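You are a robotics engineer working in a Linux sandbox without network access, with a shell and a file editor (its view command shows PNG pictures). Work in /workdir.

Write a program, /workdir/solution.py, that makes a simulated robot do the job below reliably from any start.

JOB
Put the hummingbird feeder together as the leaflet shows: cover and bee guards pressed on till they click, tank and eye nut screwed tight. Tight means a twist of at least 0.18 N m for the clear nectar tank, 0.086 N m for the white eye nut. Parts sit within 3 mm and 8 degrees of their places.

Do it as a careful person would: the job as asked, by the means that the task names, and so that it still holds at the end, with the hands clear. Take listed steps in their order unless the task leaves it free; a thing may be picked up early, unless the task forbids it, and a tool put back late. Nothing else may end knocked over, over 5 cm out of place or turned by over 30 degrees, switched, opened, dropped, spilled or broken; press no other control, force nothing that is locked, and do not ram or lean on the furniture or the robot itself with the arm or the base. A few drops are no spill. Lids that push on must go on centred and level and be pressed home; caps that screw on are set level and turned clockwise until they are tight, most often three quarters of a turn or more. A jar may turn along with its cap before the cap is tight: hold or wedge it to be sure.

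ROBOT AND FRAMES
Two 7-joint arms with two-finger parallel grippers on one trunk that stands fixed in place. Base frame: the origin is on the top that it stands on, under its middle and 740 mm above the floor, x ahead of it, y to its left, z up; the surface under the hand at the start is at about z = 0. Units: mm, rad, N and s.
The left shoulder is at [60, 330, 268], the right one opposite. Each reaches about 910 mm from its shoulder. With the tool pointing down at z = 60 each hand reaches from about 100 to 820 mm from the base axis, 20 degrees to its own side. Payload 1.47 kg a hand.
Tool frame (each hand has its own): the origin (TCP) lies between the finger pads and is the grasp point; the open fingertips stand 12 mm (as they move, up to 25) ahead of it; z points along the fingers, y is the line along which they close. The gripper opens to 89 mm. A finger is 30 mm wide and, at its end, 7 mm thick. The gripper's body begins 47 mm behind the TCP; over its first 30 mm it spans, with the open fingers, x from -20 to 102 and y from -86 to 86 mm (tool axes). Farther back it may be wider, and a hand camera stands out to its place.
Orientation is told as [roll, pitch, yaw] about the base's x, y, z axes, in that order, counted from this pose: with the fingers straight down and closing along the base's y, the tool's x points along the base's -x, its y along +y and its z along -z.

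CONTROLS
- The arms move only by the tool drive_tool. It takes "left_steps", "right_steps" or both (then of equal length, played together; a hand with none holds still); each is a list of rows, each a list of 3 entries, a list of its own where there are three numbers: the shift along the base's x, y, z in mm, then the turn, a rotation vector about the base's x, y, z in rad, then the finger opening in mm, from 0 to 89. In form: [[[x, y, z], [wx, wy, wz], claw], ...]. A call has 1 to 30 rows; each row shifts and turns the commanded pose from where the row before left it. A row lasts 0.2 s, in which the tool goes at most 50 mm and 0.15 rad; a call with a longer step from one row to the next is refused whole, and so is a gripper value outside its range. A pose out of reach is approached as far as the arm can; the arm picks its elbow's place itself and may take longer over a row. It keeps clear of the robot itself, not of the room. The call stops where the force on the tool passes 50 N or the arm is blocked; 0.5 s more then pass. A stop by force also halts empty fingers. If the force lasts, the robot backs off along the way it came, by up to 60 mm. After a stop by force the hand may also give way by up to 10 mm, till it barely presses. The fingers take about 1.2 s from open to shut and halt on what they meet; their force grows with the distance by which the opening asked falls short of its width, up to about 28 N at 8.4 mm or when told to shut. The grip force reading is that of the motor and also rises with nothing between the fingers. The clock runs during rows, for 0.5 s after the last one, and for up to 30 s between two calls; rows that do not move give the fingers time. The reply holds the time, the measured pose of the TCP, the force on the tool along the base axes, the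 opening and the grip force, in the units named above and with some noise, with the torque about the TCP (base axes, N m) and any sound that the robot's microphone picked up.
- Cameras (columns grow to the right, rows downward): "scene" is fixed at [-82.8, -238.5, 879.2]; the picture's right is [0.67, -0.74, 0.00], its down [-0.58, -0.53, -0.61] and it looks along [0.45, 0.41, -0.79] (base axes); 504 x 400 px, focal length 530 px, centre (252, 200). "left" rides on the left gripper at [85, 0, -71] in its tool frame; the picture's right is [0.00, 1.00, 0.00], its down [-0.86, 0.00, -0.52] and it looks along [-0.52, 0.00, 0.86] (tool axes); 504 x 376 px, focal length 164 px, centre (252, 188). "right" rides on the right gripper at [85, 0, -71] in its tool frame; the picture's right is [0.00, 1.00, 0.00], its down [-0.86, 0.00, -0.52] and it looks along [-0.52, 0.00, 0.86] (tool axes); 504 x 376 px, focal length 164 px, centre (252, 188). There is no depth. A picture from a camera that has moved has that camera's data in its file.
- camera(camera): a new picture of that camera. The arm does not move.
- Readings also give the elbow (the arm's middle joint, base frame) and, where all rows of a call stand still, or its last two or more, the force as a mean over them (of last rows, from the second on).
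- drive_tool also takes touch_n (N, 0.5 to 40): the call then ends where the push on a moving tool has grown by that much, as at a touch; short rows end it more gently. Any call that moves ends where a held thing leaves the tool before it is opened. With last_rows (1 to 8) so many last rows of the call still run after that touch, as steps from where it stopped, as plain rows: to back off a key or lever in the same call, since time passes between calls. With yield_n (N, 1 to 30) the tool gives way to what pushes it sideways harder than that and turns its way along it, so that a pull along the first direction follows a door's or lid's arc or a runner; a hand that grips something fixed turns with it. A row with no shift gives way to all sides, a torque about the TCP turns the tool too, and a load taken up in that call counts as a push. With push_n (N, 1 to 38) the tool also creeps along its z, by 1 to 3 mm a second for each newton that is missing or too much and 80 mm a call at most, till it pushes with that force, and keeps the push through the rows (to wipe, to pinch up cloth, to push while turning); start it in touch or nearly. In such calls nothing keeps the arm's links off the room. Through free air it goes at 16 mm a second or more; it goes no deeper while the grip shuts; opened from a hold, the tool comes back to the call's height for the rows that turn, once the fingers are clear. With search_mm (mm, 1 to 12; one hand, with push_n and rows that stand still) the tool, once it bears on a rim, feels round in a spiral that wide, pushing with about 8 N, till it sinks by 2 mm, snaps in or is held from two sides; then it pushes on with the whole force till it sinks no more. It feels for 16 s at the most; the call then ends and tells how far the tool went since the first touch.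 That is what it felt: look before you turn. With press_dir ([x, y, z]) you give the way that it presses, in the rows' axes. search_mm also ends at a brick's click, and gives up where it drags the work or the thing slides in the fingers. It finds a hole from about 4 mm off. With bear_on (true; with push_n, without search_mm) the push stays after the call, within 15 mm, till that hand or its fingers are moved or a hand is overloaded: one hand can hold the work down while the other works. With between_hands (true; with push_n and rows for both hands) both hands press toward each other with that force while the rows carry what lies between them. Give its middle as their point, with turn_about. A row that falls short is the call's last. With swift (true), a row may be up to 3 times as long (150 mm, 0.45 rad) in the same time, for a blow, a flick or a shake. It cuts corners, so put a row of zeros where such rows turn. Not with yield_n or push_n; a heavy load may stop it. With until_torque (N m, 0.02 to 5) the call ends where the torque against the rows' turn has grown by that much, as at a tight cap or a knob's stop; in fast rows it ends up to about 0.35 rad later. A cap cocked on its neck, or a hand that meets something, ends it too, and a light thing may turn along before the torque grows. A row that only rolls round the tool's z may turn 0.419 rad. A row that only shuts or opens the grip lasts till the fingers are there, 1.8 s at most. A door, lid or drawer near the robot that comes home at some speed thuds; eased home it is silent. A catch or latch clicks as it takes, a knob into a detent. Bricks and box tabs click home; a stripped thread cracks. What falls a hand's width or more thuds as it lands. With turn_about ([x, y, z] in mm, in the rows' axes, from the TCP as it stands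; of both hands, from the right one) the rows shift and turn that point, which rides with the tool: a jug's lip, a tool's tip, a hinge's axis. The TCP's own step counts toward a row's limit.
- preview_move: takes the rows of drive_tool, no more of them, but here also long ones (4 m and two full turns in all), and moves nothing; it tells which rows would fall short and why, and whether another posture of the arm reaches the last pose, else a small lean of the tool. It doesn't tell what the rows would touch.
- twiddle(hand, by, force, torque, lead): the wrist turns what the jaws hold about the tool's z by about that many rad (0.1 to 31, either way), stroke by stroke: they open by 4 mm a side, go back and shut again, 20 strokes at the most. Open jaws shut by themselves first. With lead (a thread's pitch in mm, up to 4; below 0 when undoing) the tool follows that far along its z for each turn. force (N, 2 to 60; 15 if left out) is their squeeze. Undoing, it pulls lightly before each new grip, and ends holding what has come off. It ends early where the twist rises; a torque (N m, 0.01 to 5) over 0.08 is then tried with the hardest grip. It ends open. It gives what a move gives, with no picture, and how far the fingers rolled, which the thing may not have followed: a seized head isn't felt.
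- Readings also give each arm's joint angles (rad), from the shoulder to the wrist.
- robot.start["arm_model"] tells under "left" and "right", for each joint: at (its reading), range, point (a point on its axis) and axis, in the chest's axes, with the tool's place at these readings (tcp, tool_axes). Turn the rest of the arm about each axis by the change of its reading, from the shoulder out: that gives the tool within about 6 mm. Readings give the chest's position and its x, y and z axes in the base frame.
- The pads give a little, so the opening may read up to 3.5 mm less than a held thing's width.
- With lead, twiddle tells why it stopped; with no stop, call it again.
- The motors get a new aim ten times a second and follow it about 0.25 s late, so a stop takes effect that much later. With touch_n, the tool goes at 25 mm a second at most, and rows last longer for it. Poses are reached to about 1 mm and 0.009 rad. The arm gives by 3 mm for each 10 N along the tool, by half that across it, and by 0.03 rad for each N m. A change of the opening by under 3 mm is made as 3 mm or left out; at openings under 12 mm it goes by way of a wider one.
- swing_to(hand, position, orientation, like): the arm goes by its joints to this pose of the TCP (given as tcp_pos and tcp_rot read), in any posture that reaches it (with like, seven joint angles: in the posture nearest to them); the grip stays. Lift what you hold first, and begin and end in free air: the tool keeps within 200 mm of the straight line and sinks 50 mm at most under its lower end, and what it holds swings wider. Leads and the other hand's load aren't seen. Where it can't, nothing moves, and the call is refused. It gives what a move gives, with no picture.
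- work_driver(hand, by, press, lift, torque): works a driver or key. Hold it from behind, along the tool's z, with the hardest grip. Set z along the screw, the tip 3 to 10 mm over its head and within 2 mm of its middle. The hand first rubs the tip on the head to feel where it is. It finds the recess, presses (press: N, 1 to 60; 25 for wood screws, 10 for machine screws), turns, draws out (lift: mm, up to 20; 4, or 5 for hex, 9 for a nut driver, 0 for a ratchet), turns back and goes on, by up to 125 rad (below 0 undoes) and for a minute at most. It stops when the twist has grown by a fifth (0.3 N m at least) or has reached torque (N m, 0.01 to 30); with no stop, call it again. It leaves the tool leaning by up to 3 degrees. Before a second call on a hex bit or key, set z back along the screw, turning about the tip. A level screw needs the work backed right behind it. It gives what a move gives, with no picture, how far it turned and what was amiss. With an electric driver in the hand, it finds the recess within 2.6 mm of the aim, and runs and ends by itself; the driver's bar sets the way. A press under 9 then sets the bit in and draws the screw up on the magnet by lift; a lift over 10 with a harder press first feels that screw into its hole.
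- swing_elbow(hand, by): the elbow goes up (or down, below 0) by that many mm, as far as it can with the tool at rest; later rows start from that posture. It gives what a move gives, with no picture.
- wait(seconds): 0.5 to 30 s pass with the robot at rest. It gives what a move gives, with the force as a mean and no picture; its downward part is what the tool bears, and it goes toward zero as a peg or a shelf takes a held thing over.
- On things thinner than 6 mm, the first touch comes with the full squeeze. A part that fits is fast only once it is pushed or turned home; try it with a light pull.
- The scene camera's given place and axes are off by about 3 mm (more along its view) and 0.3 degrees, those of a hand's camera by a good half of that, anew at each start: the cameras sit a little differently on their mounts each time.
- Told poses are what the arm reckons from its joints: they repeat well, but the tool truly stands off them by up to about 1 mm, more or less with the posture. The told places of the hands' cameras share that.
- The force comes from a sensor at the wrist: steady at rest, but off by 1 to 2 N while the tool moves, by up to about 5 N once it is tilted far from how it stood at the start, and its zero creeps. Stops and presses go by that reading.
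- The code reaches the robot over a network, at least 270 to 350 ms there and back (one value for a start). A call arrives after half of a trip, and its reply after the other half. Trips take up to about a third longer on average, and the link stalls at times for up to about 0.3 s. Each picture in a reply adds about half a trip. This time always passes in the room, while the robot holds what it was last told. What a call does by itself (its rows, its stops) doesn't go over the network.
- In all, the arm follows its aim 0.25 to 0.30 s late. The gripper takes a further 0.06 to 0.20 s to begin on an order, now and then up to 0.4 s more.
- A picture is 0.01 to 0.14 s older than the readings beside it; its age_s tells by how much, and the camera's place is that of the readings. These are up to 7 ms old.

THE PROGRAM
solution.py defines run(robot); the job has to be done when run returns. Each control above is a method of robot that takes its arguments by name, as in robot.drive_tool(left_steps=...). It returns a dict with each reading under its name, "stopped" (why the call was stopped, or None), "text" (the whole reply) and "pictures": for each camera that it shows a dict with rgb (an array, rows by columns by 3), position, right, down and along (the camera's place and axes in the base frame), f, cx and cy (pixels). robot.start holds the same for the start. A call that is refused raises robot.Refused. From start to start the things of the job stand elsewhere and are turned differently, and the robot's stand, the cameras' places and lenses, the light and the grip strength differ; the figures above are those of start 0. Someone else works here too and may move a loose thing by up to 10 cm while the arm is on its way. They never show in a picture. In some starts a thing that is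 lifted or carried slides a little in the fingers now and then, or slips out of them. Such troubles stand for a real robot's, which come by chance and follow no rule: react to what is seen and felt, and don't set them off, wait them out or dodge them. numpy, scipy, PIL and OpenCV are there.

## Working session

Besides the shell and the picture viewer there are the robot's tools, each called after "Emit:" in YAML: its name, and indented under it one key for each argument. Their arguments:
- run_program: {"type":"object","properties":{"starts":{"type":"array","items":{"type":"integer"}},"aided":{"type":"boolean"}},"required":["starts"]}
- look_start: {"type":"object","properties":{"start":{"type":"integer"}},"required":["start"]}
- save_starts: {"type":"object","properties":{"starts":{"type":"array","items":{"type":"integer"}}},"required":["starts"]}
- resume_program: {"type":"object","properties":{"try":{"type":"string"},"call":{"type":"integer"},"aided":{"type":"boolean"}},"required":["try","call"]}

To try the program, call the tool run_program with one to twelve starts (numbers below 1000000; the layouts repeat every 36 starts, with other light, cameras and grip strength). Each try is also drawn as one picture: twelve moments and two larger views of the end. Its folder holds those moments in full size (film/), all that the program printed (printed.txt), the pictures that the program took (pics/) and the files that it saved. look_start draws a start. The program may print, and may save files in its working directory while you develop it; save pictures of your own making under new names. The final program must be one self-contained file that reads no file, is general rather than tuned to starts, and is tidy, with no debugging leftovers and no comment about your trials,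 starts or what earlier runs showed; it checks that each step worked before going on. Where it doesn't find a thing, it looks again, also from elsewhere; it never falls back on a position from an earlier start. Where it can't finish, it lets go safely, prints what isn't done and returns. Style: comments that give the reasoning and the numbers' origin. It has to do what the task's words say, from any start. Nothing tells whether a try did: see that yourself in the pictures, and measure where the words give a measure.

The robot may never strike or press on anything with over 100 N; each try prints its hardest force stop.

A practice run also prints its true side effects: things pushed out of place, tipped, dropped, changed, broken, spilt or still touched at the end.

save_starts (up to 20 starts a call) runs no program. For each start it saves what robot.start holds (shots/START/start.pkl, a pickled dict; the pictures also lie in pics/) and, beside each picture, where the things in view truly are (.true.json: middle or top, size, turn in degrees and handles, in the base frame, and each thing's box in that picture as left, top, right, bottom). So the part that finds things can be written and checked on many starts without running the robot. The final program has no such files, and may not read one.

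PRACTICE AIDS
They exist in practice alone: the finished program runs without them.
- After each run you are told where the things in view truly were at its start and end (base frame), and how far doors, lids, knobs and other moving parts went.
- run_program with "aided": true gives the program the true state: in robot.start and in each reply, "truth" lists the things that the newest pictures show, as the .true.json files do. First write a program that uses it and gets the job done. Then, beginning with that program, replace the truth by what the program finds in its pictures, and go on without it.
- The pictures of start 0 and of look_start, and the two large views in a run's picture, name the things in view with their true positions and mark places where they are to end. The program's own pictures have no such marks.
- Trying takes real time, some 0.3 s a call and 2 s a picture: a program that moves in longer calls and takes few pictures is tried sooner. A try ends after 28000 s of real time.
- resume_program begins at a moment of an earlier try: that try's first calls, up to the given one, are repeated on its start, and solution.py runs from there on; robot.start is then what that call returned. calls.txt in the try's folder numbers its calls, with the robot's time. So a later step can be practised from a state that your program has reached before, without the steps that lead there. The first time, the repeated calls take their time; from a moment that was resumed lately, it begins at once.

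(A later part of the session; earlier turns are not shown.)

```bash
cd /workdir && cat src/10_geom.py src/20_parts.py src/30_robot.py
```

```text
import copy
import itertools
import math
import re

import cv2
import numpy as np
from scipy.spatial import ConvexHull, cKDTree
from scipy.spatial.transform import Rotation

# ======================================================================================
# Geometry. A pose is a 4 x 4 matrix; lengths are in mm and angles in rad.
# ======================================================================================

PI = math.pi
DEG = PI / 180
EX, EY, EZ = np.eye(3)
DOWN = np.diag([-1.0, 1.0, -1.0])       # the tool's axes at roll = pitch = yaw = 0


def norm(v):
    return float(np.linalg.norm(v))


def unit(v):
    v = np.asarray(v, float)
    return v / max(norm(v), 1e-12)


def rot(w):
    """The matrix of the rotation vector w (Rodrigues' formula)."""
    x, y, z = (float(c) for c in w)
    a = math.sqrt(x * x + y * y + z * z)
    if a < 1e-12:
        return np.eye(3)
    k = np.array([[0, -z, y], [z, 0, -x], [-y, x, 0]]) / a
    return np.eye(3) + math.sin(a) * k + (1 - math.cos(a)) * k @ k


def rotvec(R):
    return Rotation.from_matrix(R[:3, :3]).as_rotvec()


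def pose(p=(0, 0, 0), R=None):
    T = np.eye(4)
    T[:3, 3] = p
    if R is not None:
        T[:3, :3] = R
    return T


def spin(axis, angle):
    return pose(R=rot(np.asarray(axis, float) * angle))


def inv(T):
    return pose(-T[:3, :3].T @ T[:3, 3], T[:3, :3].T)


def apply(T, points):
    return np.asarray(points, float) @ T[:3, :3].T + T[:3, 3]


def shifted(T, by):
    return pose(T[:3, 3] + by, T[:3, :3])


def turned(T, w, about):
    """T turned by the rotation vector w about a point."""
    R = rot(w)
    return pose(about + R @ (T[:3, 3] - about), R @ T[:3, :3])


def angle_between(a, b):
    return math.acos(max(-1.0, min(1.0, float(np.dot(unit(a), unit(b))))))


def align(a, b):
    """The shortest rotation vector that takes direction a to direction b."""
    axis = np.cross(a, b)
    if norm(axis) < 1e-9:
        axis = np.cross(a, EY if abs(unit(a)[1]) < 0.9 else EX)
    return unit(axis) * angle_between(a, b)


def wrap(a):
    return (a + PI) % (2 * PI) - PI


def heading(v):
    return math.atan2(v[1], v[0])


def level(a):
    """The level unit vector with heading a."""
    return np.array([math.cos(a), math.sin(a), 0.0])


def upright(X, z):
    """Pose X set level at height z."""
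    return pose((X[0, 3], X[1, 3], z), rot(EZ * heading(X[:3, 0])))


def down(yaw):
    return rot(EZ * yaw) @ DOWN


# Every solid is a closed loft: an array (rings, corners, 3), each ring joined to the next.

def lathe(profile, corners):
    """The solid swept about z by a counter-clockwise outline of (radius, z) points."""
    a = np.arange(corners) * 2 * PI / corners
    grow = 1 + (PI / corners) ** 2 / 3      # makes the polygon's mean radius the true one
    return np.array([np.c_[max(r, 0.01) * grow * np.cos(a), max(r, 0.01) * grow * np.sin(a),
                           np.full(corners, z)] for r, z in profile])


def prism(outline, z0, z1):
    """The solid over a convex counter-clockwise outline of (x, y) points."""
    outline = np.asarray(outline, float)
    core = outline.mean(0) + 1e-3 * (outline - outline.mean(0))
    return np.array([np.c_[ring, np.full(len(ring), z)]
                     for ring, z in ((core, z0), (outline, z0), (outline, z1), (core, z1))])


def rectangle(x0, x1, y0, y1):
    return np.array([(x1, y0), (x1, y1), (x0, y1), (x0, y0)], float)


def box(x0, x1, y0, y1, z0, z1):
    return prism(rectangle(x0, x1, y0, y1), z0, z1)


def square_lathe(profile):
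    """As lathe, with a square section; the profile holds (half width, z)."""
    return np.array([np.c_[rectangle(-1, 1, -1, 1) * max(r, 0.01), np.full(4, z)]
                     for r, z in profile])


class Mesh:
    """The four-cornered faces of some solids, and the edges between them."""

    def __init__(self, solids):
        quads, ends, sides = [], [], []
        for s in solids:
            ahead, beside = np.roll(s, -1, 0), np.roll(s, -1, 1)
            index = sum(map(len, quads)) + np.arange(s[..., 0].size).reshape(s.shape[:2])
            quads.append(np.stack([s, beside, np.roll(ahead, -1, 1), ahead], 2).reshape(-1, 4, 3))
            # Each edge runs counter-clockwise round the first of its two faces.
            ends += [np.stack(e, 2).reshape(-1, 2, 3) for e in ((s, beside), (ahead, s))]
            sides += [np.stack([index, np.roll(index, 1, k)], 2).reshape(-1, 2) for k in (0, 1)]
        self.quads, ends, sides = (np.concatenate(x) for x in (quads, ends, sides))
        q = self.quads
        cross = np.cross(q[:, 2] - q[:, 0], q[:, 3] - q[:, 1])
        self.areas = np.linalg.norm(cross, axis=1) / 2
        self.normals = cross / np.maximum(2 * self.areas, 1e-12)[:, None]
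        # The hair-thin rings that close a solid at its axis are no edges.
        width = np.linalg.norm(q[:, 1] - q[:, 0], axis=1) + np.linalg.norm(q[:, 2] - q[:, 3], axis=1)
        self.real = width > 0.3
        keep = self.real[sides].all(1)
        self.ends, self.sides = ends[keep], sides[keep]
        self.sharp = (self.normals[self.sides[:, 0]] * self.normals[self.sides[:, 1]]).sum(1) < 0.5
        self.corners = np.unique(q.reshape(-1, 3).round(2), axis=0)

    def cloud(self, spacing):
        """Points all over the surface, about that far apart."""
        out = []
        for q in self.quads[self.real]:
            nu = 1 + math.ceil(max(norm(q[1] - q[0]), norm(q[2] - q[3])) / spacing)
            nv = 1 + math.ceil(max(norm(q[3] - q[0]), norm(q[2] - q[1])) / spacing)
            u, v = np.linspace(0, 1, nu)[:, None, None], np.linspace(0, 1, nv)[None, :, None]
            out.append(((q[0] * (1 - u) + q[1] * u) * (1 - v)
                        + (q[3] * (1 - u) + q[2] * u) * v).reshape(-1, 3))
        out = np.concatenate(out)
        return out[np.unique(np.round(out / spacing), axis=0, return_index=True)[1]]

    def depth(self, eye, rays):
        """For each ray from the eye, the multiple of it that meets the mesh first (inf: none)."""
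        q = self.quads - eye
        reach = (self.normals * q[:, 0]).sum(1)
        front = (reach < 0) & self.real
        q, reach = q[front], reach[front]
        if not len(q) or not len(rays):
            return np.full(len(rays), np.inf)
        walls = np.cross(q, np.roll(q, -1, 1)).astype(np.float32)
        r32 = rays.astype(np.float32)
        inside = r32 @ walls[:, 0].T <= 0
        for k in (1, 2, 3):
            inside &= r32 @ walls[:, k].T <= 0
        i, j = np.nonzero(inside)
        t = reach[j] / np.minimum((rays[i] * self.normals[front][j]).sum(1), -1e-9)
        out = np.full(len(rays), np.inf)
        np.minimum.at(out, i, t)
        return out


# ======================================================================================
# The parts. Their dimensions come from fitting these shapes to close-up pictures.
# A part's z axis points up as it sits in the finished feeder.
# ======================================================================================

class Kind:
    """One kind of thing: its shape, how it can lie and where it can be gripped.

    fold: the order of its symmetry about z (0: round). lies: for each way it can lie, the
    direction in it that then points down; the first is the one it is best fitted from. grips:
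    (middle, closing axis, width, how far the face reaches beyond its middle, cost), without their
    symmetric twins. creases: whether its inner edges are crisp enough to be measured. glare: the
    width of a shiny floor in it, which mirrors the room instead of showing its colour.
    """

    def __init__(self, name, colour, solids, fold, weight_at, lies, grips=(), count=1,
                 creases=True, glare=0.0):
        self.name, self.colour, self.fold, self.count = name, colour, fold, count
        self.solids, self.mesh, self.creases, self.glare = solids, Mesh(solids), creases, glare
        self.weight_at = np.array(weight_at, float)
        corners = self.mesh.corners
        self.hull = corners[ConvexHull(corners).vertices]
        self.middle = (corners.min(0) + corners.max(0)) / 2
        if fold != 1:
            self.middle[:2] = 0
        self.radius = float(np.linalg.norm(corners - self.middle, axis=1).max())
        self.cell = self.radius / (12 if self.radius < 40 else 22)      # of its outline templates
        self.fine = self.mesh.cloud(0.7 * self.cell)
        self.cloud = self.mesh.cloud(max(2.0, self.radius / 22))        # for collision checks
        self.lies = [unit(d) for d in lies]
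        self.grips, self.falls = grips, {}
        self.box = np.c_[corners.min(0), corners.max(0)].reshape(1, 6)

    def settle(self, d):
        """Set down with direction d lowest, it topples till its weight can sink no further."""
        d, step = unit(d), 0.04
        arms = self.hull - self.weight_at
        ring = np.arange(36) * PI / 18
        while step > 1e-3:
            u = unit(np.cross(d, EY if abs(d[1]) < 0.9 else EX))
            near = d * math.cos(step) + math.sin(step) * (np.outer(np.cos(ring), u)
                                                          + np.outer(np.sin(ring), np.cross(d, u)))
            heights = (arms @ near.T).max(0)
            if heights.min() < (arms @ d).max() - 1e-3:
                d = near[heights.argmin()]
            else:
                step /= 2
        return d

    def falls_to(self, d):
        """The index of the way of lying that it topples into from there (None: another)."""
        key = tuple(np.round(d, 2))
        if key not in self.falls:
            lie, off = self.lie_of(self.lying(self.settle(d), 0, (0, 0)))
            self.falls[key] = lie if off < 10 * DEG else None
        return self.falls[key]

    def lying(self, d, yaw, xy):
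        """Its pose on the table with direction d pointing down and its middle over xy."""
        R = rot(EZ * yaw) @ rot(align(d, -EZ))
        return pose(np.r_[np.asarray(xy)[:2] - (R @ self.middle)[:2], (self.hull @ d).max()], R)

    def spins(self, steps):
        """The turns about its own z that leave it looking the same."""
        n = self.fold or steps
        return [spin(EZ, 2 * PI * k / n) for k in range(n)]

    def turn_between(self, X, Y):
        """The angle by which two of its poses differ to the eye."""
        if self.fold == 0:
            return angle_between(X[:3, 2], Y[:3, 2])
        return min(norm(rotvec(inv(X) @ Y @ S)) for S in self.spins(1))

    def lie_of(self, X):
        """The index of the way of lying nearest to pose X, and the angle to it."""
        d = -X[2, :3]
        if self.fold == 0:
            errors = [abs(angle_between(d, EZ) - angle_between(e, EZ)) for e in self.lies]
        else:
            errors = [min(angle_between(d, S[:3, :3] @ e) for S in self.spins(1))
                      for e in self.lies]
        return int(np.argmin(errors)), min(errors)


def fourfold(*solids):
    return [apply(spin(EZ, k * PI / 2), s) for k in range(4) for s in solids]


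def holed(outer, inner, z0, z1):
    return np.array([np.c_[ring, np.full(len(ring), z)]
                     for ring, z in ((inner, z0), (outer, z0), (outer, z1), (inner, z1))])


def petal():
    a = np.arange(12) * PI / 6
    return prism(np.c_[11.8 + 5.4 * np.cos(a), 6.1 * np.sin(a)], 7.8, 10.4)


def holder_block():
    ring = np.array([level(PI / 4 + k * PI / 8)[:2] for k in range(16)])
    return holed(34 * ring / np.abs(ring).max(1)[:, None], 17 * ring, 0, 22)


DECK, COLLAR_TOP, TUBE_TOP = 12.0, 30.0, 31.0       # heights on the cover
TUBE_AT, SOCKET_AT = 46.0, 75.0                     # radii on the cover
COVER_SEAT = 16.0                                   # the cover's height once it has clicked
TANK_TOP, STEM_TOP = 122.0, 170.0                   # heights on the tank, from its mouth
UPRIGHT, UPTURNED, ON_SIDE = (0, 0, -1), (0, 0, 1), (1, 0, 0)

BASIN = Kind("basin", "red",
             [lathe([(0, 0), (59, 0), (61.4, 24), (59.2, 24), (56.8, 2.5), (0, 2.5)], 48)],
             0, (0, 0, 7), [UPRIGHT], [((0, 60, 20), EY, 4.0, 0, 0)])
COVER = Kind("cover", "red",
             [lathe([(0, 0), (65.6, 0), (65.6, DECK), (21, DECK), (21, COLLAR_TOP),
                     (17.1, COLLAR_TOP), (17.1, DECK), (0, DECK)], 48)]
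             + fourfold(holed(rectangle(62, 83, -8, 8),
                              rectangle(SOCKET_AT - 3.6, SOCKET_AT + 3.6, -3.6, 3.6), 0, DECK + 0.1),
                        lathe([(0, 9), (4.2, 9), (4.2, 28.5), (1.7, TUBE_TOP), (0, TUBE_TOP)], 12)
                        + TUBE_AT * EX),
             4, (0, 0, 11), [UPRIGHT], [((0, 0, 24), level(k * PI / 8), 42.0, 0, 0) for k in range(4)])
# The cover clicked onto the basin, in the cover's frame.
BOWL = Kind("covered basin", "red", COVER.solids + [BASIN.solids[0] - COVER_SEAT * EZ],
            4, (0, 0, 0), [UPRIGHT], COVER.grips)
PERCH = Kind("perch", "green",
             [box(-6.3, 6.3, -6.3, 6.3, 0, 13.6),
              square_lathe([(0, -11.6), (2.4, -11.6), (3.2, -10.8), (3.2, 1), (0, 1)]),
              box(5, 33, -2.45, 2.45, 0.3, 4.2),
              apply(pose((33, 0, 2.4), rot(EX * PI / 2)),
                    lathe([(0, -20), (2.6, -20), (2.6, 20), (0, 20)], 12))],
             1, (8.4, 0, 4),
             [(0.355, 0, -0.935), (0.3, 0, 0.954), (-0.35, 0.937, 0), (-0.35, -0.937, 0),
              (-0.32, 0.885, -0.34), (-0.32, -0.885, -0.34)],
             [((0, 0, 7.5), EY, 13.0, 3, 0), ((0, 0, 10), EX, 13.0, 2, 0.6),
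              ((33, 14, 2.4), EX, 5.2, 0, 1.0), ((33, -14, 2.4), EX, 5.2, 0, 1.0)],
             count=4, creases=False)
# Five petals: one pad bears on a petal's tip, the other on the two petals opposite.
FLOWER = Kind("flower", "white",
              [lathe([(4.7, 0), (8.1, 0), (8.1, 11.2), (4.7, 11.2)], 20)]
              + [apply(spin(EZ, k * 2 * PI / 5), petal()) for k in range(5)],
              5, (0, 0, 7.0), [UPRIGHT, UPTURNED],
              [((1, 0, 9), EX, 32.4, 0, 0), ((0, 0, 2), EX, 16.2, 1, 0.5),
               ((1, -3, 9), level(18 * DEG), 33.4, 0, 1.5)], count=4)
GUARD = Kind("bee guard", "yellow",
             [lathe([(0, 0), (7.9, 0), (7.9, 10.7), (6.3, 10.8), (5.3, 13.5), (1.5, 15.6),
                     (0, 15.6)], 20)],
             0, (0, 0, 6), [UPRIGHT, ON_SIDE, UPTURNED], [((0, 0, 7), EY, 16.0, 1, 0), ((0, 0, 10), EY, 16.0, 1, 1.0)],
             count=4, creases=False)
TANK = Kind("tank", "white",
            [lathe([(0, 0), (15.8, 0), (15.8, 21.6), (26.8, 35.5), (26.8, 110), (25.2, 116),
                    (20.8, 120.4), (14.8, TANK_TOP), (4, TANK_TOP), (4, STEM_TOP - 1.5),
                    (2.5, STEM_TOP), (0, STEM_TOP)], 32)],
            0, (0, 0, 70), [UPRIGHT, ON_SIDE],
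            [((0, 0, z), EY, 54.0, 0, abs(z - 70) / 100) for z in (70, 90, 108)], creases=False)
HAT = Kind("rain hat", "red",
           [lathe([(4.1, 14), (12, 14), (59, 0), (61.8, 0), (61.8, 2), (12, 17.1), (12, 30),
                   (4.1, 30)], 48)],
           0, (0, 0, 10), [UPRIGHT], [((0, 0, 27), EY, 24.0, 0, 0)])
MOAT = Kind("ant moat", "green",
            [lathe([(4.25, 0), (20, 0), (23, 20), (21.2, 20), (18.5, 2.5), (8, 2.5), (8, 22),
                    (4.25, 22)], 32)],
            0, (0, 0, 8), [UPRIGHT, UPTURNED, (0.99, 0, -0.15)], [((0, 0, 18), EY, 46.0, 0, 0), ((0, 0, 6), EY, 43.0, 0, 1.0)],
            glare=14.0)
NUT = Kind("eye nut", "white",
           [lathe([(3.9, 0), (11.1, 0), (11.1, 14.3), (8.7, 16.3), (0, 16.3), (0, 10), (3.9, 10)], 24),
            apply(pose((0, 0, 28), rot(EX * PI / 2)),
                  lathe([(6.9, -4.1), (14.7, -4.1), (14.7, 4.1), (6.9, 4.1)], 24))],
           2, (0, 0, 17), [UPRIGHT, (0, 0.974, 0.225), (0.992, 0, -0.128)],
           [((0, 0, 36), EY, 8.2, 0, 0), ((0, 0, 28), EX, 29.4, 0.5, 0.3), ((0, 0, 7), EX, 22.2, 2, 0)])
PARTS = [BASIN, COVER, PERCH, FLOWER, GUARD, TANK, HAT, MOAT, NUT]

# The wooden holders and the leaflet are only in the way.
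BLOCK = Kind("wooden block", "wood", [holder_block()], 4, (0, 0, 10), [UPRIGHT])
BAR = Kind("wooden bar", "wood", [box(-135, 135, -20, 20, 0, 18)], 2, (0, 0, 9), [UPRIGHT])
KINDS = PARTS + [BLOCK, BAR]
# An A3 sheet leaning back by 30 degrees; x points from its foot to its back.
LEAFLET_FACE = pose((0, 0, 4), rot(EY * 30 * DEG))
LEAFLET = Kind("leaflet", "paper", [apply(LEAFLET_FACE, box(0, 3, -210, 210, 0, 298))],
               1, (75, 0, 130), [], creases=False)


class Thing:
    """One thing on the table. seat: its pose on the cover, once it has been fitted."""

    def __init__(self, kind, X):
        self.kind, self.X, self.seat = kind, X, None
        self.rating, self.range = 0.0, np.inf
        self.moved = False      # whether the robot has put it where it lies

    @property
    def middle(self):
        return apply(self.X, self.kind.middle)


# ======================================================================================
# The shapes of the hand and the arm
# ======================================================================================

HANDS = ("left", "right")


def other(hand):
    return HANDS[1 - HANDS.index(hand)]


def tip_z(opening):
    """How far the fingertips stand ahead of the TCP: each swings on a 55 mm parallel link."""
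    return 12 + math.sqrt(55 ** 2 - (35.5 - (89 - opening) / 2) ** 2) - 42


# Boxes (x0, x1, y0, y1, z0, z1) measured with the other hand's camera. In the tool frame: the
# palm, the body, the wrist, the cable box, the camera and its stalk.
HAND_BOXES = np.array([(-27, 31, -51, 51, -80, -47), (-37, 37, -51, 51, -150, -80),
                       (-42, 42, -42, 42, -290, -150), (-60, -30, -18, 18, -122, -78),
                       (72, 108, -15, 15, -98, -62), (30, 80, -8, 8, -128, -82)], float)
# From a pad's face and tip: the tip, the pad and the two parts of the linkage.
FINGER_BOXES = np.array([(-15, 15, 0, 7, -10, 0), (-15, 15, 0, 13, -44, -10),
                         (-15, 15, 0, 28, -56, -40), (-9, 9, 0, 51, -100, -52)], float)


def finger_boxes(opening, shut_to=None):
    """The boxes of both fingers; with shut_to, all that they sweep while they shut that far."""
    inner = opening if shut_to is None else shut_to
    tips = [tip_z(o) for o in np.linspace(inner, opening, 4)]
    one = FINGER_BOXES + (0, 0, inner / 2, opening / 2, min(tips), max(tips))
    return np.r_[one, one[:, [0, 1, 3, 2, 4, 5]] * (1, 1, -1, -1, 1, 1)]


def hand_boxes(opening, shut_to=None):
    return np.r_[finger_boxes(opening, shut_to), HAND_BOXES]


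def box_corners(boxes):
    return np.concatenate([boxes[:, c] for c in itertools.product((0, 1), (2, 3), (4, 5))])


def box_distances(boxes, points):
    """The distance of each point (columns) from each box (rows); below 0 inside it."""
    p, b = points.T.astype(np.float32), boxes.astype(np.float32)[..., None]
    x, y, z = (np.maximum(b[:, 2 * k] - p[k], p[k] - b[:, 2 * k + 1]) for k in range(3))
    inside = np.minimum(np.maximum(np.maximum(x, y), z), 0)
    return np.sqrt(np.maximum(x, 0) ** 2 + np.maximum(y, 0) ** 2 + np.maximum(z, 0) ** 2) + inside


def segment_distances(a, b, points):
    t = np.clip((points - a) @ (b - a) / max(float((b - a) @ (b - a)), 1e-9), 0, 1)
    return np.linalg.norm(points - a - t[:, None] * (b - a), axis=1)


def about_y(a):
    c, s, o = np.cos(a), np.sin(a), np.zeros_like(a)
    return np.stack([c, o, s, o, o + 1, o, -s, o, c], -1).reshape(np.shape(a) + (3, 3))


def about_z(a):
    c, s, o = np.cos(a), np.sin(a), np.zeros_like(a)
    return np.stack([c, -s, o, s, c, o, o, o, o + 1], -1).reshape(np.shape(a) + (3, 3))


def mirrored(*balls):
    return np.array([(x, side * y, z, r) for x, y, z, r in balls for side in (1, -1)[:1 + (y > 0)]], float)


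def placed(T, balls):
    return np.c_[apply(T, balls[:, :3]), balls[:, 3]]


# The links as balls (x, y, z, radius) in their own frames: foot, shoulder, upper arm, forearm,
# wrist, hand and open fingers. They are fitted to where preview_move says that the robot would meet itself,
# which they foretell within 8 mm.
LINKS = [mirrored((0, 0, 0, 72), (13, 0, 68, 65), (7, 0, 140, 59), (-70, 0, 35, 40)),
         mirrored((0, 0, -74, 64), (21, 0, 0, 47), (-7, 83, 3, 53)),
         mirrored((-30, 52, 86, 68), (-11, 0, 161, 72), (20, 0, 230, 58), (52, 30, 293, 60)),
         mirrored((-60, 0, 50, 58), (-77, 0, 110, 50), (-77, 0, 170, 45), (-78, 15, 215, 38),
                  (-83, 38, 258, 38), (-78, 25, 300, 36), (-78, 40, 341, 39)),
         mirrored((15, 19, 5, 52), (-40, 40, 0, 40)),
         mirrored((0, 0, -116, 51), (92, 0, -83, 21), (-27, 0, -90, 36), (0, 0, -172, 45),
                  (0, 0, -228, 38)),
         mirrored((0, 44, -3, 23), (0, 72, -64, 16))]
LINK_OF = np.repeat(np.arange(len(LINKS)), [len(balls) for balls in LINKS])
# Which of them can meet: the foot, the shoulder and the upper arm, any link past their next.
CAN_MEET = (LINK_OF <= 2) & (LINK_OF[:, None] >= LINK_OF + 2) & (LINK_OF[:, None] <= 5)
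# The robot keeps its fingers out of a drum round each arm's foot; they may reach in under it.
FOOT = Kind("arm's foot", None, [lathe([(0, 0), (66, 0), (66, 33), (83, 33), (83, 105), (0, 105)], 48)],
            0, (0, 0, 0), [])
# The stand of the overhead camera between the arms.
MAST = np.r_[[(3, 0, 27, 44), (-18, 0, 45, 41), (-7, 0, 87, 30)],
             np.linspace((-13, 0, 125, 21), (-84, 0, 450, 24), 12),
             np.linspace((-88, 0, 480, 31), (-110, 0, 750, 35), 7)]
CAMERA = np.array([85.0, 0, -71])       # in the tool's frame


def with_cables(balls):
    """An arm's balls, widened to take in all that shows of it in a picture."""
    return balls + np.outer(LINK_OF > 0, (0, 0, 0, 16))


def ball_gaps(a, b):
    return np.linalg.norm(a[:, None, :3] - b[:, :3], axis=2) - a[:, None, 3] - b[:, 3]


class Arm:
    """The kinematics of one arm. With all joints at 0 it points straight up; joints 1, 3, 5
    and 7 then turn about z and the others about y. The links are those of arm_model."""

    UPPER = np.array([52.5, 0, 293.0])      # shoulder to elbow
    FORE = np.array([-77.5, 0, 342.5])      # elbow to wrist
    HAND = np.array([-76.0, 0, 246.8])      # wrist to TCP

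    def __init__(self, start, hand):
        model = start["arm_model"][hand]
        self.shoulder = np.array(start["chest position"]) + model["point"][0]
        self.limits = np.array(model["range"])
        mirror = np.sign(model["axis"][0][2])       # the left arm's joints count the other way
        self.signs = np.array([mirror, 1, mirror, 1, mirror, 1, mirror])
        self.side = np.sign(self.shoulder[1])

    def frames(self, q):
        """The poses of the LINKS at the joint readings q."""
        q = np.asarray(q, float) * self.signs
        R1 = about_z(q[0])
        R3 = R1 @ about_y(q[1]) @ about_z(q[2])
        R4 = R3 @ about_y(q[3])
        R6 = R4 @ about_z(q[4]) @ about_y(q[5])
        elbow = self.shoulder + R3 @ self.UPPER
        wrist = elbow + R4 @ self.FORE
        tool = pose(wrist + R6 @ self.HAND, R6 @ about_z(q[6] + PI))
        return [pose(self.shoulder * (1, 1, 0)), pose(self.shoulder, R1), pose(self.shoulder, R3),
                pose(elbow, R4), pose(wrist, R6), tool, tool]

    def balls(self, q):
        return np.concatenate([placed(T, balls) for T, balls in zip(self.frames(q), LINKS)])

    def postures(self, T):
        """All postures that reach T, the last joint taken in steps of 3 degrees.

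        That joint fixes the wrist's place, its distance fixes the elbow's bend, and the forearm
        must be square to the sixth axis. Gives joint readings, elbows and wrists."""
        q7 = np.tile(np.arange(-PI, PI, 3 * DEG), 2)
        branch = np.repeat([1.0, -1.0], len(q7) // 2)
        R6 = T[:3, :3] @ about_z(-q7 - PI)
        wrist = T[:3, 3] - R6 @ self.HAND
        d = wrist - self.shoulder
        span = np.linalg.norm(d, axis=1)
        d /= span[:, None]
        a, b = norm(self.UPPER), norm(self.FORE)
        bend = (span ** 2 - a * a - b * b) / (2 * a * b)
        q4 = (math.atan2(*self.UPPER[::2]) - math.atan2(*self.FORE[::2])
              + np.arccos(np.clip(bend, -1, 1)))
        in_plane = self.UPPER + about_y(q4) @ self.FORE
        lean = np.arctan2(in_plane[:, 0], in_plane[:, 2])
        y6 = R6[:, :, 1]
        along = (d * y6).sum(1)
        e1 = y6 - along[:, None] * d
        size = np.maximum(np.linalg.norm(e1, axis=1), 1e-9)
        e1 /= size[:, None]
        k = -along / size / np.tan(q4 - lean)
        ok = (np.abs(bend) < 1) & (np.abs(k) < 1)
        u = k[:, None] * e1 + (branch * np.sqrt(np.maximum(1 - k * k, 0)))[:, None] * np.cross(d, e1)
        y3, z3 = np.cross(d, u), np.cos(lean)[:, None] * d - np.sin(lean)[:, None] * u
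        y3, z3, R6, q4, q7, wrist = (x[ok] for x in (y3, z3, R6, q4, q7, wrist))
        R3 = np.stack([np.cross(y3, z3), y3, z3], 2)
        rest = np.swapaxes(R3 @ about_y(q4), 1, 2) @ R6
        q = np.stack([np.arctan2(z3[:, 1], z3[:, 0]), np.arccos(np.clip(z3[:, 2], -1, 1)),
                      np.arctan2(R3[:, 2, 1], -R3[:, 2, 0]), q4,
                      np.arctan2(-rest[:, 0, 1], rest[:, 1, 1]),
                      np.arctan2(-rest[:, 2, 0], rest[:, 2, 2]), q7], 1)
        twin = q * (1, -1, 1, 1, 1, 1, 1) + (PI, 0, PI, 0, 0, 0, 0)      # the shoulder's other way
        q = np.r_[q, twin]
        q[:, [0, 2]] = wrap(q[:, [0, 2]])
        q *= self.signs
        ok = ((q > self.limits[:, 0] + 0.01) & (q < self.limits[:, 1] - 0.01))[:, :6].all(1)
        elbow = self.shoulder + R3 @ self.UPPER
        return q[ok], np.r_[elbow, elbow][ok], np.r_[wrist, wrist][ok]

    def swivel(self, elbow, wrist):
        """How far the elbow is swung out of the upright plane through shoulder and wrist."""
        d, v = wrist - self.shoulder, elbow - self.shoulder
        side = np.cross(d, EZ)
        up = np.cross(side, d) / np.linalg.norm(d, axis=-1, keepdims=True)
        return np.abs(np.arctan2((v * side).sum(-1), (v * up).sum(-1)))

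    def is_up(self, q, within):
        """Whether it is in one of the postures that posture() gives, but for so much swivel."""
        elbow, wrist = (T[:3, 3] for T in self.frames(q)[3:5])
        return self.swivel(elbow, wrist) < within and max(abs(q[2]), abs(q[4])) < 1.9

    def posture(self, T):
        """The elbow-up posture that reaches T with room left in all joints, or None.

        The arm moves its joints as little as it can, so it stays in this family of postures,
        in which its links are well above the hand."""
        q, elbow, wrist = self.postures(T)
        swivel = self.swivel(elbow, wrist)
        ok = ((swivel < 15 * DEG) & (np.abs(q[:, 2]) < PI / 2) & (q[:, 3] > 0.75) & (q[:, 3] < 3.06)
              & (np.abs(q[:, 4]) < 1.5))
        if not ok.any():
            return None
        q = q[ok][np.hypot(swivel[ok], 0.25 * q[ok, 4]).argmin()]
        return q if abs(q[6]) < 2.9 else None

    def polar(self, T, q=None):
        """T as seen from the shoulder: azimuth, radius, height, roll (0: the camera outward) and
        lean (2). The roll is wound as the last joint is in posture q."""
        p = T[:3, 3] - self.shoulder
        R = rot(-EZ * heading(p)) @ T[:3, :3]
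        lean = align(-EZ, R[:, 2])
        wound = 0.0 if q is None else -self.signs[6] * q[6]
        roll = wound + wrap(heading(rot(-lean) @ R[:, 0]) - wound)
        return np.array([heading(p), norm(p[:2]), T[2, 3], roll, lean[0], lean[1]])

    def pose_at(self, azimuth, radius, z, roll=0.0, lean_x=0.0, lean_y=0.0):
        return pose(self.shoulder * (1, 1, 0) + radius * level(azimuth) + z * EZ,
                    rot(EZ * azimuth) @ rot((lean_x, lean_y, 0)) @ down(roll + PI))
```

```bash
cd /workdir && cat src/40_vision.py
```

```text
# ======================================================================================
# Seeing. Things are found by their colour and outline and then measured by fitting their
# model's edges to the pictures.
# ======================================================================================

# For each colour, a mix of red, green and blue that is high on it and low on all else nearby.
CONTRAST = {"red": (1, -1, 0), "green": (-1, 1, 0), "yellow": (0, 1, -1), "white": (0, 0, 1),
            "wood": (1.5, 0, -0.5), "paper": (1, 0, -1)}
GRID = 4        # px: what hides the table is worked out on a grid this coarse
SQUARE = np.ones((2, 2), np.uint8)


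def ramp(x, zero_at, one_at):
    return np.clip((x - zero_at) / (one_at - zero_at), 0, 1)


def sample(image, uv, mode=cv2.INTER_LINEAR):
    """The image at the pixel positions uv (rows, columns, 2); 0 outside it."""
    uv = np.clip(uv, -1e4, 1e4).astype(np.float32)
    return cv2.remap(image, uv[..., 0], uv[..., 1], mode)


class Table:
    """The table's top: a rectangle with corners low and high in the level frame X."""

    def __init__(self, X, low, high):
        self.X, self.low, self.high = X, low, high

    def inside(self, points):
        """How far the points lie inside its edge."""
        xy = apply(inv(self.X), points)[..., :2]
        return np.minimum(xy - self.low, self.high - xy).min(-1)


class Picture:
    """A picture with the place of its camera. mount: the error of a hand camera's seat (shift
    and turn, tool axes), shared by all its pictures so that a calibration reaches them all."""

    def __init__(self, shot, robot_shapes, tool=None, opening=89.0, mount=None):
        self.rgb = np.asarray(shot["rgb"], np.float32)
        self.size = np.array(self.rgb.shape[1::-1])
        self.f, self.centre = shot["f"], np.array([shot["cx"], shot["cy"]]) - 0.5
        axes = np.array([shot["right"], shot["down"], shot["along"]], float).T
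        self.told = pose(shot["position"], Rotation.from_matrix(axes).as_matrix())
        self.tool, self.mount, self.robot_shapes = tool, mount, robot_shapes
        self.own = []       # the hand in front of its own camera
        if tool is not None:
            boxes = np.r_[finger_boxes(opening), HAND_BOXES[:3]]
            self.own = [(Mesh([box(*b) for b in boxes]), tool)]
        self.table, self.cache = None, {}
        self.place()

    def place(self):
        self.eye, self.axes = self.told[:3, 3], self.told[:3, :3]
        if self.tool is not None:
            R = self.tool[:3, :3]
            self.eye, self.axes = self.eye + R @ self.mount[:3], rot(R @ self.mount[3:]) @ self.axes

    def in_hand(self):
        """The same picture with the tool's frame for the base frame."""
        twin, back = copy.copy(self), inv(self.tool)
        twin.eye, twin.axes = apply(back, self.eye), back[:3, :3] @ self.axes
        twin.own = [(self.own[0][0], np.eye(4))]
        return twin

    def project(self, points):
        q = (points - self.eye) @ self.axes
        return q[..., :2] / np.maximum(q[..., 2:], 1e-3) * self.f + self.centre

    def rays(self, uv):
        flat = (np.asarray(uv, float) - self.centre) / self.f
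        return np.concatenate([flat, np.ones_like(flat[..., :1])], -1) @ self.axes.T

    def on_plane(self, uv, z):
        rays = self.rays(uv)
        return self.eye + rays * (z - self.eye[2]) / np.minimum(rays[..., 2:], -1e-6)

    def contains(self, uv, border=3):
        return ((uv > border) & (uv < self.size - 1 - border)).all(-1)

    def depth(self, mesh, X, rays):
        return mesh.depth(apply(inv(X), self.eye), rays @ X[:3, :3])

    def kept(self, key, make):
        if key not in self.cache:
            self.cache[key] = make()
        return self.cache[key]

    def contrast(self, colour):
        mix = CONTRAST.get(colour, (1 / 3, 1 / 3, 1 / 3))
        return self.kept(("contrast", colour), lambda: self.rgb @ np.array(mix, np.float32))

    def open_view(self, leaflet=None):
        """1 where the picture looks down past the robot (and the leaflet), else 0."""
        def make():
            u, v = np.meshgrid(*(np.arange(GRID / 2, n, GRID) for n in self.size))
            rays = self.rays(np.stack([u, v], -1)).reshape(-1, 3)
            rays /= np.linalg.norm(rays, axis=1)[:, None]
            hidden = rays[:, 2] > -0.2
            for mesh, X in self.own + ([] if leaflet is None else [(LEAFLET.mesh, leaflet)]):
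                hidden |= np.isfinite(self.depth(mesh, X, rays))
            for *centre, radius in self.robot_shapes:
                ball = centre - self.eye
                if norm(ball) > radius + 15:
                    along, touch = rays @ ball, math.sqrt(ball @ ball - radius ** 2)
                    meets = along - np.sqrt(np.maximum(along ** 2 - touch ** 2, 0))
                    hidden |= (along > touch) & (self.eye[2] + meets * rays[:, 2] > 0)
            hidden = cv2.dilate(hidden.reshape(u.shape).astype(np.uint8), np.ones((3, 3), np.uint8))
            return 1 - cv2.resize(hidden, tuple(map(int, self.size)),
                                  interpolation=cv2.INTER_NEAREST).astype(np.float32)
        return self.kept(("open", None if leaflet is None else leaflet.tobytes()), make)

    def tones(self):
        """log(red / green), log(green / blue) and log(blue), each less that of the grey table,
        which takes out the camera's exposure and colour cast. The last is scaled up where the
        picture is so bright that white can't rise as far over the table as it usually does."""
        def make():
            rgb = cv2.GaussianBlur(self.rgb, (0, 0), 0.6) + 6
            some = rgb[::3, ::3]
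            grey = ((some.min(2) > 0.75 * some.max(2)) & (some.max(2) < 215)
                    & (self.open_view()[::3, ::3] > 0))
            if self.table is not None:      # other tables stand near by, and some are greyish too
                uv = np.stack(np.meshgrid(*(np.arange(0, n, 3) for n in self.size)), -1)
                ours = grey & (self.table.inside(self.on_plane(uv, 0)) > 0)
                grey = ours if ours.sum() > 200 else grey
            table = np.median(some[grey], 0) if grey.sum() > 200 else np.full(3, 100, np.float32)
            r, g, b = cv2.split(np.log(rgb / table))
            return r - g, g - b, b * max(1.0, 0.55 / math.log(261 / table[2]))
        return self.kept("tones", make)

    def share(self, colour):
        """How far each pixel has that colour, 0 to 1. The bounds lie between the tones measured
        on the things: white (0, 0.05, 0.8), wood (0.1, 0.26, 0.4), yellow (0.2, 1.0, -0.8), green
        (-0.55, 0.45, -0.6), red (over 1, about 0) and the table (0, 0, -0.3 to 0.2)."""
        def make():
            a, b, light = self.tones()
            if colour == "red":
                return ramp(a, 0.5, 0.85) * ramp(b, 0.65, 0.45)
            if colour == "green":
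                return ramp(a, -0.12, -0.26) * ramp(b, 0.0, 0.12)
            if colour == "yellow":
                return ramp(b, 0.4, 0.65) * ramp(a, 0.6, 0.45) * ramp(a, -0.12, 0.0)
            if colour == "white":
                return ramp(light, 0.22, 0.45) * ramp(np.abs(a), 0.25, 0.15) * ramp(a + b, 0.25, 0.16)
            if colour == "wood":        # in a bright picture its top is burnt out to white
                return np.maximum(ramp(self.rgb[..., 1], 235, 250), ramp(a + b, 0.14, 0.24)
                                  * ramp(a, 0.6, 0.45) * ramp(a, -0.1, -0.04) * ramp(b, 0.7, 0.5))
            if colour == "paper":
                return (ramp(a + b, 0.1, 0.18) * ramp(a, 0.5, 0.35) * ramp(a, 0.0, 0.04)
                        * ramp(b, 0.45, 0.35))
            return ramp(np.abs(a), 0.16, 0.1) * ramp(np.abs(b), 0.18, 0.12) * ramp(light, 0.5, 0.35)
        return self.kept(("share", colour), make)

    def silhouette(self, things, grow):
        """1 where the things' outlines, grown by so many px, cover the picture."""
        mask = np.zeros(self.rgb.shape[:2], np.uint8)
        for thing in things:
            for solid in thing.kind.solids:
                points = apply(thing.X, solid.reshape(-1, 3))
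                if ((points - self.eye) @ self.axes[:, 2]).min() > 5:
                    uv = np.clip(self.project(points), -3000, 3000).round().astype(np.int32)
                    cv2.fillConvexPoly(mask, cv2.convexHull(uv), 1)
        return cv2.dilate(mask, np.ones((2 * grow + 1,) * 2, np.uint8)).astype(np.float32)


def model_edges(kind, X, picture, hiders, creases):
    """Points on the edges that the picture should show: places, pixels, outward normals in the
    picture, and which of them lie on the thing's outline."""
    mesh = kind.mesh
    front = (mesh.normals * (mesh.quads[:, 0] - apply(inv(X), picture.eye))).sum(1) < 0
    first, second = front[mesh.sides].T
    chosen = np.nonzero((first != second) | (first & second & mesh.sharp & creases))[0]
    ends = apply(X, mesh.ends[chosen])
    uv = picture.project(ends)
    seen = picture.contains(uv, -200).all(1)
    chosen, ends, along = chosen[seen], ends[seen], (uv[:, 1] - uv[:, 0])[seen]
    if not len(chosen):
        return np.zeros((0, 3)), np.zeros((0, 2)), np.zeros((0, 2)), np.zeros(0, bool)
    length = np.linalg.norm(along, axis=1) + 1e-9
    run = np.cumsum(length)
    at = np.arange(0.5, run[-1], max(1.5, run[-1] / 600))
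    k = np.searchsorted(run, at)
    t = ((run[k] - at) / length[k])[:, None]
    points = ends[k, 0] * t + ends[k, 1] * (1 - t)
    normals = along[k, ::-1] * (-1, 1) / (length[k] * np.where(first[chosen[k]], 1, -1))[:, None]
    uv, rays = picture.project(points), points - picture.eye
    keep = picture.contains(uv)
    limit = 1 - 0.4 / np.linalg.norm(rays, axis=1)
    for other_mesh, Y in [(mesh, X)] + picture.own + hiders:
        keep[keep] = picture.depth(other_mesh, Y, rays[keep]) > limit[keep]
    points, uv, normals = points[keep], uv[keep], normals[keep]
    outline = np.isinf(picture.depth(mesh, X, picture.rays(uv + 1.2 * normals)))
    keep = outline | creases
    return points[keep], uv[keep], normals[keep], outline[keep]


def picture_edges(picture, colour, uv, normals, outline, reach):
    """How far along each normal the nearest strong edge lies (px), and how much it counts.

    On the outline the thing's colour must fall off outward; inside, any step in brightness does."""
    steps = np.arange(-reach - 0.75, reach + 0.8, 0.25)
    line = uv[:, None] + normals[:, None] * steps[None, :, None]
    tint, light = (sample(picture.contrast(c), line, cv2.INTER_CUBIC) for c in (colour, None))
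    fall = np.where(outline[:, None], tint[:, :-6] - tint[:, 6:],
                    np.abs(light[:, :-6] - light[:, 6:]))
    steps = steps[3:-3]
    peak = np.zeros(fall.shape, bool)
    peak[:, 1:-1] = (fall[:, 1:-1] >= fall[:, :-2]) & (fall[:, 1:-1] > fall[:, 2:])
    nearness = np.exp(-0.5 * (steps / np.where(outline, reach, 1.2)[:, None]) ** 2)
    j = np.clip(np.argmax(fall * peak * nearness, 1), 1, len(steps) - 2)
    row = np.arange(len(j))
    y0, y1, y2 = fall[row, j - 1], fall[row, j] * peak[row, j], fall[row, j + 1]
    offset = steps[j] + 0.25 * np.clip(0.5 * (y0 - y2) / np.minimum(y0 - 2 * y1 + y2, -1e-6), -1, 1)
    usual = max(float(np.median(y1[outline])) if outline.any() else 0.0, 10.0)
    return offset, np.where(outline, ramp(y1, max(3.0, 0.15 * usual), usual), ramp(y1, 8, 30))


MOUNT_SPREAD = np.array([2, 2, 2, 0.004, 0.004, 0.004])     # of a hand camera's seat, as told


def fit(kind, X, pictures, spread=(20, 20, 20, 0.5, 0.5, 0.5), reaches=(5, 3, 2, 1.5), axes=None,
        others=(), mount=None):
    """Moves pose X till the model's edges lie on the pictures' edges (Gauss-Newton).

    spread: how far the middle and the turn may be expected to differ from X, along the given
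    axes (else the base's). reaches: px searched in each round. With a mount, the camera's seat
    is fitted too. Gives the pose and the share of the outline that was found where expected."""
    start, bias, found = X, 0.0, 0.0
    frame = np.kron(np.eye(2), np.eye(3) if axes is None else axes)
    prior = frame @ np.diag(1 / np.square(np.asarray(spread, float))) @ frame.T
    middle = apply(X, kind.middle)
    hiders = [(t.kind.mesh, t.X) for t in others
              if norm(t.middle - middle) < t.kind.radius + kind.radius + 40]
    for reach in reaches:
        terms = []
        for picture in pictures:
            points, uv, normals, outline = model_edges(kind, X, picture, hiders,
                                                       kind.creases and reach <= 2)
            if outline.sum() >= 8:
                offset, weight = picture_edges(picture, kind.colour, uv, normals, outline, reach)
                terms.append((picture, apply(inv(X), points), uv + normals * offset[:, None],
                              normals, outline, weight))
        if not terms:
            return X, 0.0
        for _ in range(3):
            # The unknowns: the pose (6), how much blur swells the outline (1), the mount (6).
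            middle = apply(X, kind.middle)
            H, g = np.zeros((13, 13)), np.zeros(13)
            H[:6, :6], H[6, 6], H[7:, 7:] = prior, 1 / 0.15 ** 2, np.diag(MOUNT_SPREAD ** -2.0)
            g[:6] = prior @ np.r_[middle - apply(start, kind.middle),
                                  rotvec(X[:3, :3] @ start[:3, :3].T)]
            g[6] = H[6, 6] * bias
            if mount is not None:
                g[7:] = H[7:, 7:] @ mount
            hits = []
            for picture, local, edge, normals, outline, weight in terms:
                points = apply(X, local)
                q = (points - picture.eye) @ picture.axes
                miss = ((picture.project(points) - edge) * normals).sum(1) + bias * outline
                slope = (np.c_[normals, -(normals * q[:, :2]).sum(1) / q[:, 2]]
                         * picture.f / q[:, 2:]) @ picture.axes.T
                J = np.c_[slope, np.cross(points - middle, slope), outline, np.zeros((len(q), 6))]
                if mount is not None:
                    R = picture.tool[:3, :3]
                    J[:, 7:] = -np.c_[slope @ R, np.cross(points - picture.eye, slope) @ R]
                # Neighbouring points err alike: a picture counts as 40 points good to 0.3 px.
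                w = weight / (1 + (miss / (0.35 * reach)) ** 2) * min(1, 40 / len(q)) / 0.3 ** 2
                H += J.T @ (J * w[:, None])
                g += J.T @ (miss * w)
                hits.append(((np.abs(miss) < 1.0) & (weight > 0))[outline])
            step = -np.linalg.solve(H, g)
            X, bias = shifted(turned(X, step[3:6], middle), step[:3]), bias + step[6]
            if mount is not None:
                mount += step[7:]
                for picture in pictures:
                    picture.place()
            found = float(np.concatenate(hits).mean())
    return X, found


def match(kind, guesses, near, reach, views):
    """Slides each guessed pose up to reach mm over the table and scores its outline against the
    pixels of its colour (overlap over union, nearby). views: (picture, mask of usable pixels).
    Gives (score, pose) at each guess's best place, the best first."""
    cell, z = kind.cell, near[2]
    slide = int(round(reach / cell))
    clouds = np.array([apply(X, kind.fine) for X in guesses])
    ring = np.ones((2 * round(max(4, 0.2 * min(kind.radius, 70)) / cell) + 1,) * 2, np.uint8)
    patch = cv2.getStructuringElement(cv2.MORPH_ELLIPSE, (2 * round(kind.glare / 2 / cell) + 1,) * 2)
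    totals = np.zeros((len(guesses), 3, 2 * slide + 1, 2 * slide + 1), np.float32)
    for picture, usable in views:
        # Both the picture and the guesses are cast from the camera onto the plane at height z.
        eye = picture.eye
        scale = (eye[2] - z) / np.maximum(eye[2] - clouds[..., 2:], 0.4 * (eye[2] - z))
        cells = np.round((eye[:2] + (clouds[..., :2] - eye[:2]) * scale - near[:2]) / cell).astype(int)
        half = int(np.abs(cells).max()) + len(ring) // 2 + 1
        ticks = np.arange(-half - slide, half + slide + 1) * cell
        x, y = np.meshgrid(near[0] + ticks, near[1] + ticks)
        uv = picture.project(np.stack([x, y, np.full(x.shape, z)], -1))
        known = sample(usable, uv)
        colour = cv2.morphologyEx(sample(picture.share(kind.colour), uv) * known,
                                  cv2.MORPH_CLOSE, patch) * known
        for total, spots in zip(totals, cells + half):
            shape = np.zeros((2 * half + 1,) * 2, np.float32)
            shape[spots[:, 1], spots[:, 0]] = 1
            shape = cv2.erode(cv2.dilate(shape, SQUARE, anchor=(0, 0)), SQUARE, anchor=(1, 1))
            total += np.array([cv2.matchTemplate(image, template, cv2.TM_CCORR) for image, template in
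                               ((colour, shape), (known, shape),
                                (colour, cv2.dilate(shape, ring) - shape))]) / shape.sum()
    both, seen, beside = totals.transpose(1, 0, 2, 3)
    # Of an outline that is mostly hidden, the hidden part counts against it.
    scores = both / (np.maximum(seen, 0.6 * len(views)) + beside)
    out = []
    for X, score in zip(guesses, scores):
        j, i = np.unravel_index(score.argmax(), score.shape)
        out.append((float(score[j, i]), shifted(X, np.array([i - slide, j - slide, 0]) * cell)))
    return sorted(out, key=lambda pair: -pair[0])


def guesses_for(kind, near, lies=None):
    """Its poses at that place, for each way of lying and in yaw steps that move its ends little."""
    out = []
    for d in kind.lies if lies is None else lies:
        fold = kind.fold if abs(d[2]) > 0.999 else 1
        count = math.ceil((24 if kind.radius < 40 else 60) / fold) if fold else 1
        out += [kind.lying(d, 2 * PI * k / (count * max(fold, 1)), near) for k in range(count)]
    return out


def find_leaflet(pictures):
    """The pose at which the most paper is seen on the leaflet's face, with none beside it and the
    table before it; None where there is no such pose."""
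    y, s = (a.ravel() for a in np.meshgrid(np.linspace(-195, 195, 9), np.linspace(12, 286, 7)))
    face = apply(LEAFLET_FACE, np.c_[0 * y, y, s])
    s = np.linspace(20, 280, 5)
    round_it = apply(LEAFLET_FACE, np.r_[np.c_[0 * s, 0 * s - 235, s], np.c_[0 * s, 0 * s + 235, s],
                                         np.c_[0 * s, s * 1.4 - 210, 0 * s + 325]])
    before = np.c_[np.full(9, -25.0), np.linspace(-195, 195, 9), np.zeros(9)]
    maps = []
    for p in pictures:
        paper, seen = np.maximum(p.share("paper"), 0.4 * p.share("red")), p.open_view()
        maps.append([cv2.blur(m * seen, (5, 5)) for m in
                     (paper - 0.4, -paper, 1.5 * (p.share("table") - 0.6))])

    def scores(places, yaw):
        total = 0
        for picture, three in zip(pictures, maps):
            for points, image in zip((face, round_it, before), three):
                world = places[:, None] + points @ rot(EZ * yaw).T
                total = total + sample(image, picture.project(world)).sum(1)
        return total

    def best(centre, span, step, yaws):
        x, y = (a.ravel() for a in np.meshgrid(*[np.arange(-span, span + 1, step)] * 2))
        places = centre + np.c_[x, y, 0 * x]
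        table = np.array([scores(places, yaw) for yaw in yaws])
        i, j = np.unravel_index(table.argmax(), table.shape)
        return table[i, j], places[j], yaws[i]

    _, place, yaw = best(np.array([400.0, 0, 0]), 700, 35, np.arange(-PI, PI, 12 * DEG))
    _, place, yaw = best(place, 60, 10, yaw + np.arange(-15, 16, 3) * DEG)
    score, place, yaw = best(place, 12, 3, yaw + np.arange(-3, 4) * DEG)
    if score < 8:
        return None
    return fit(LEAFLET, pose(place, rot(EZ * yaw)), pictures, (8, 8, 0.1, 1e-3, 1e-3, 0.04),
               (8, 5, 3))[0]
```

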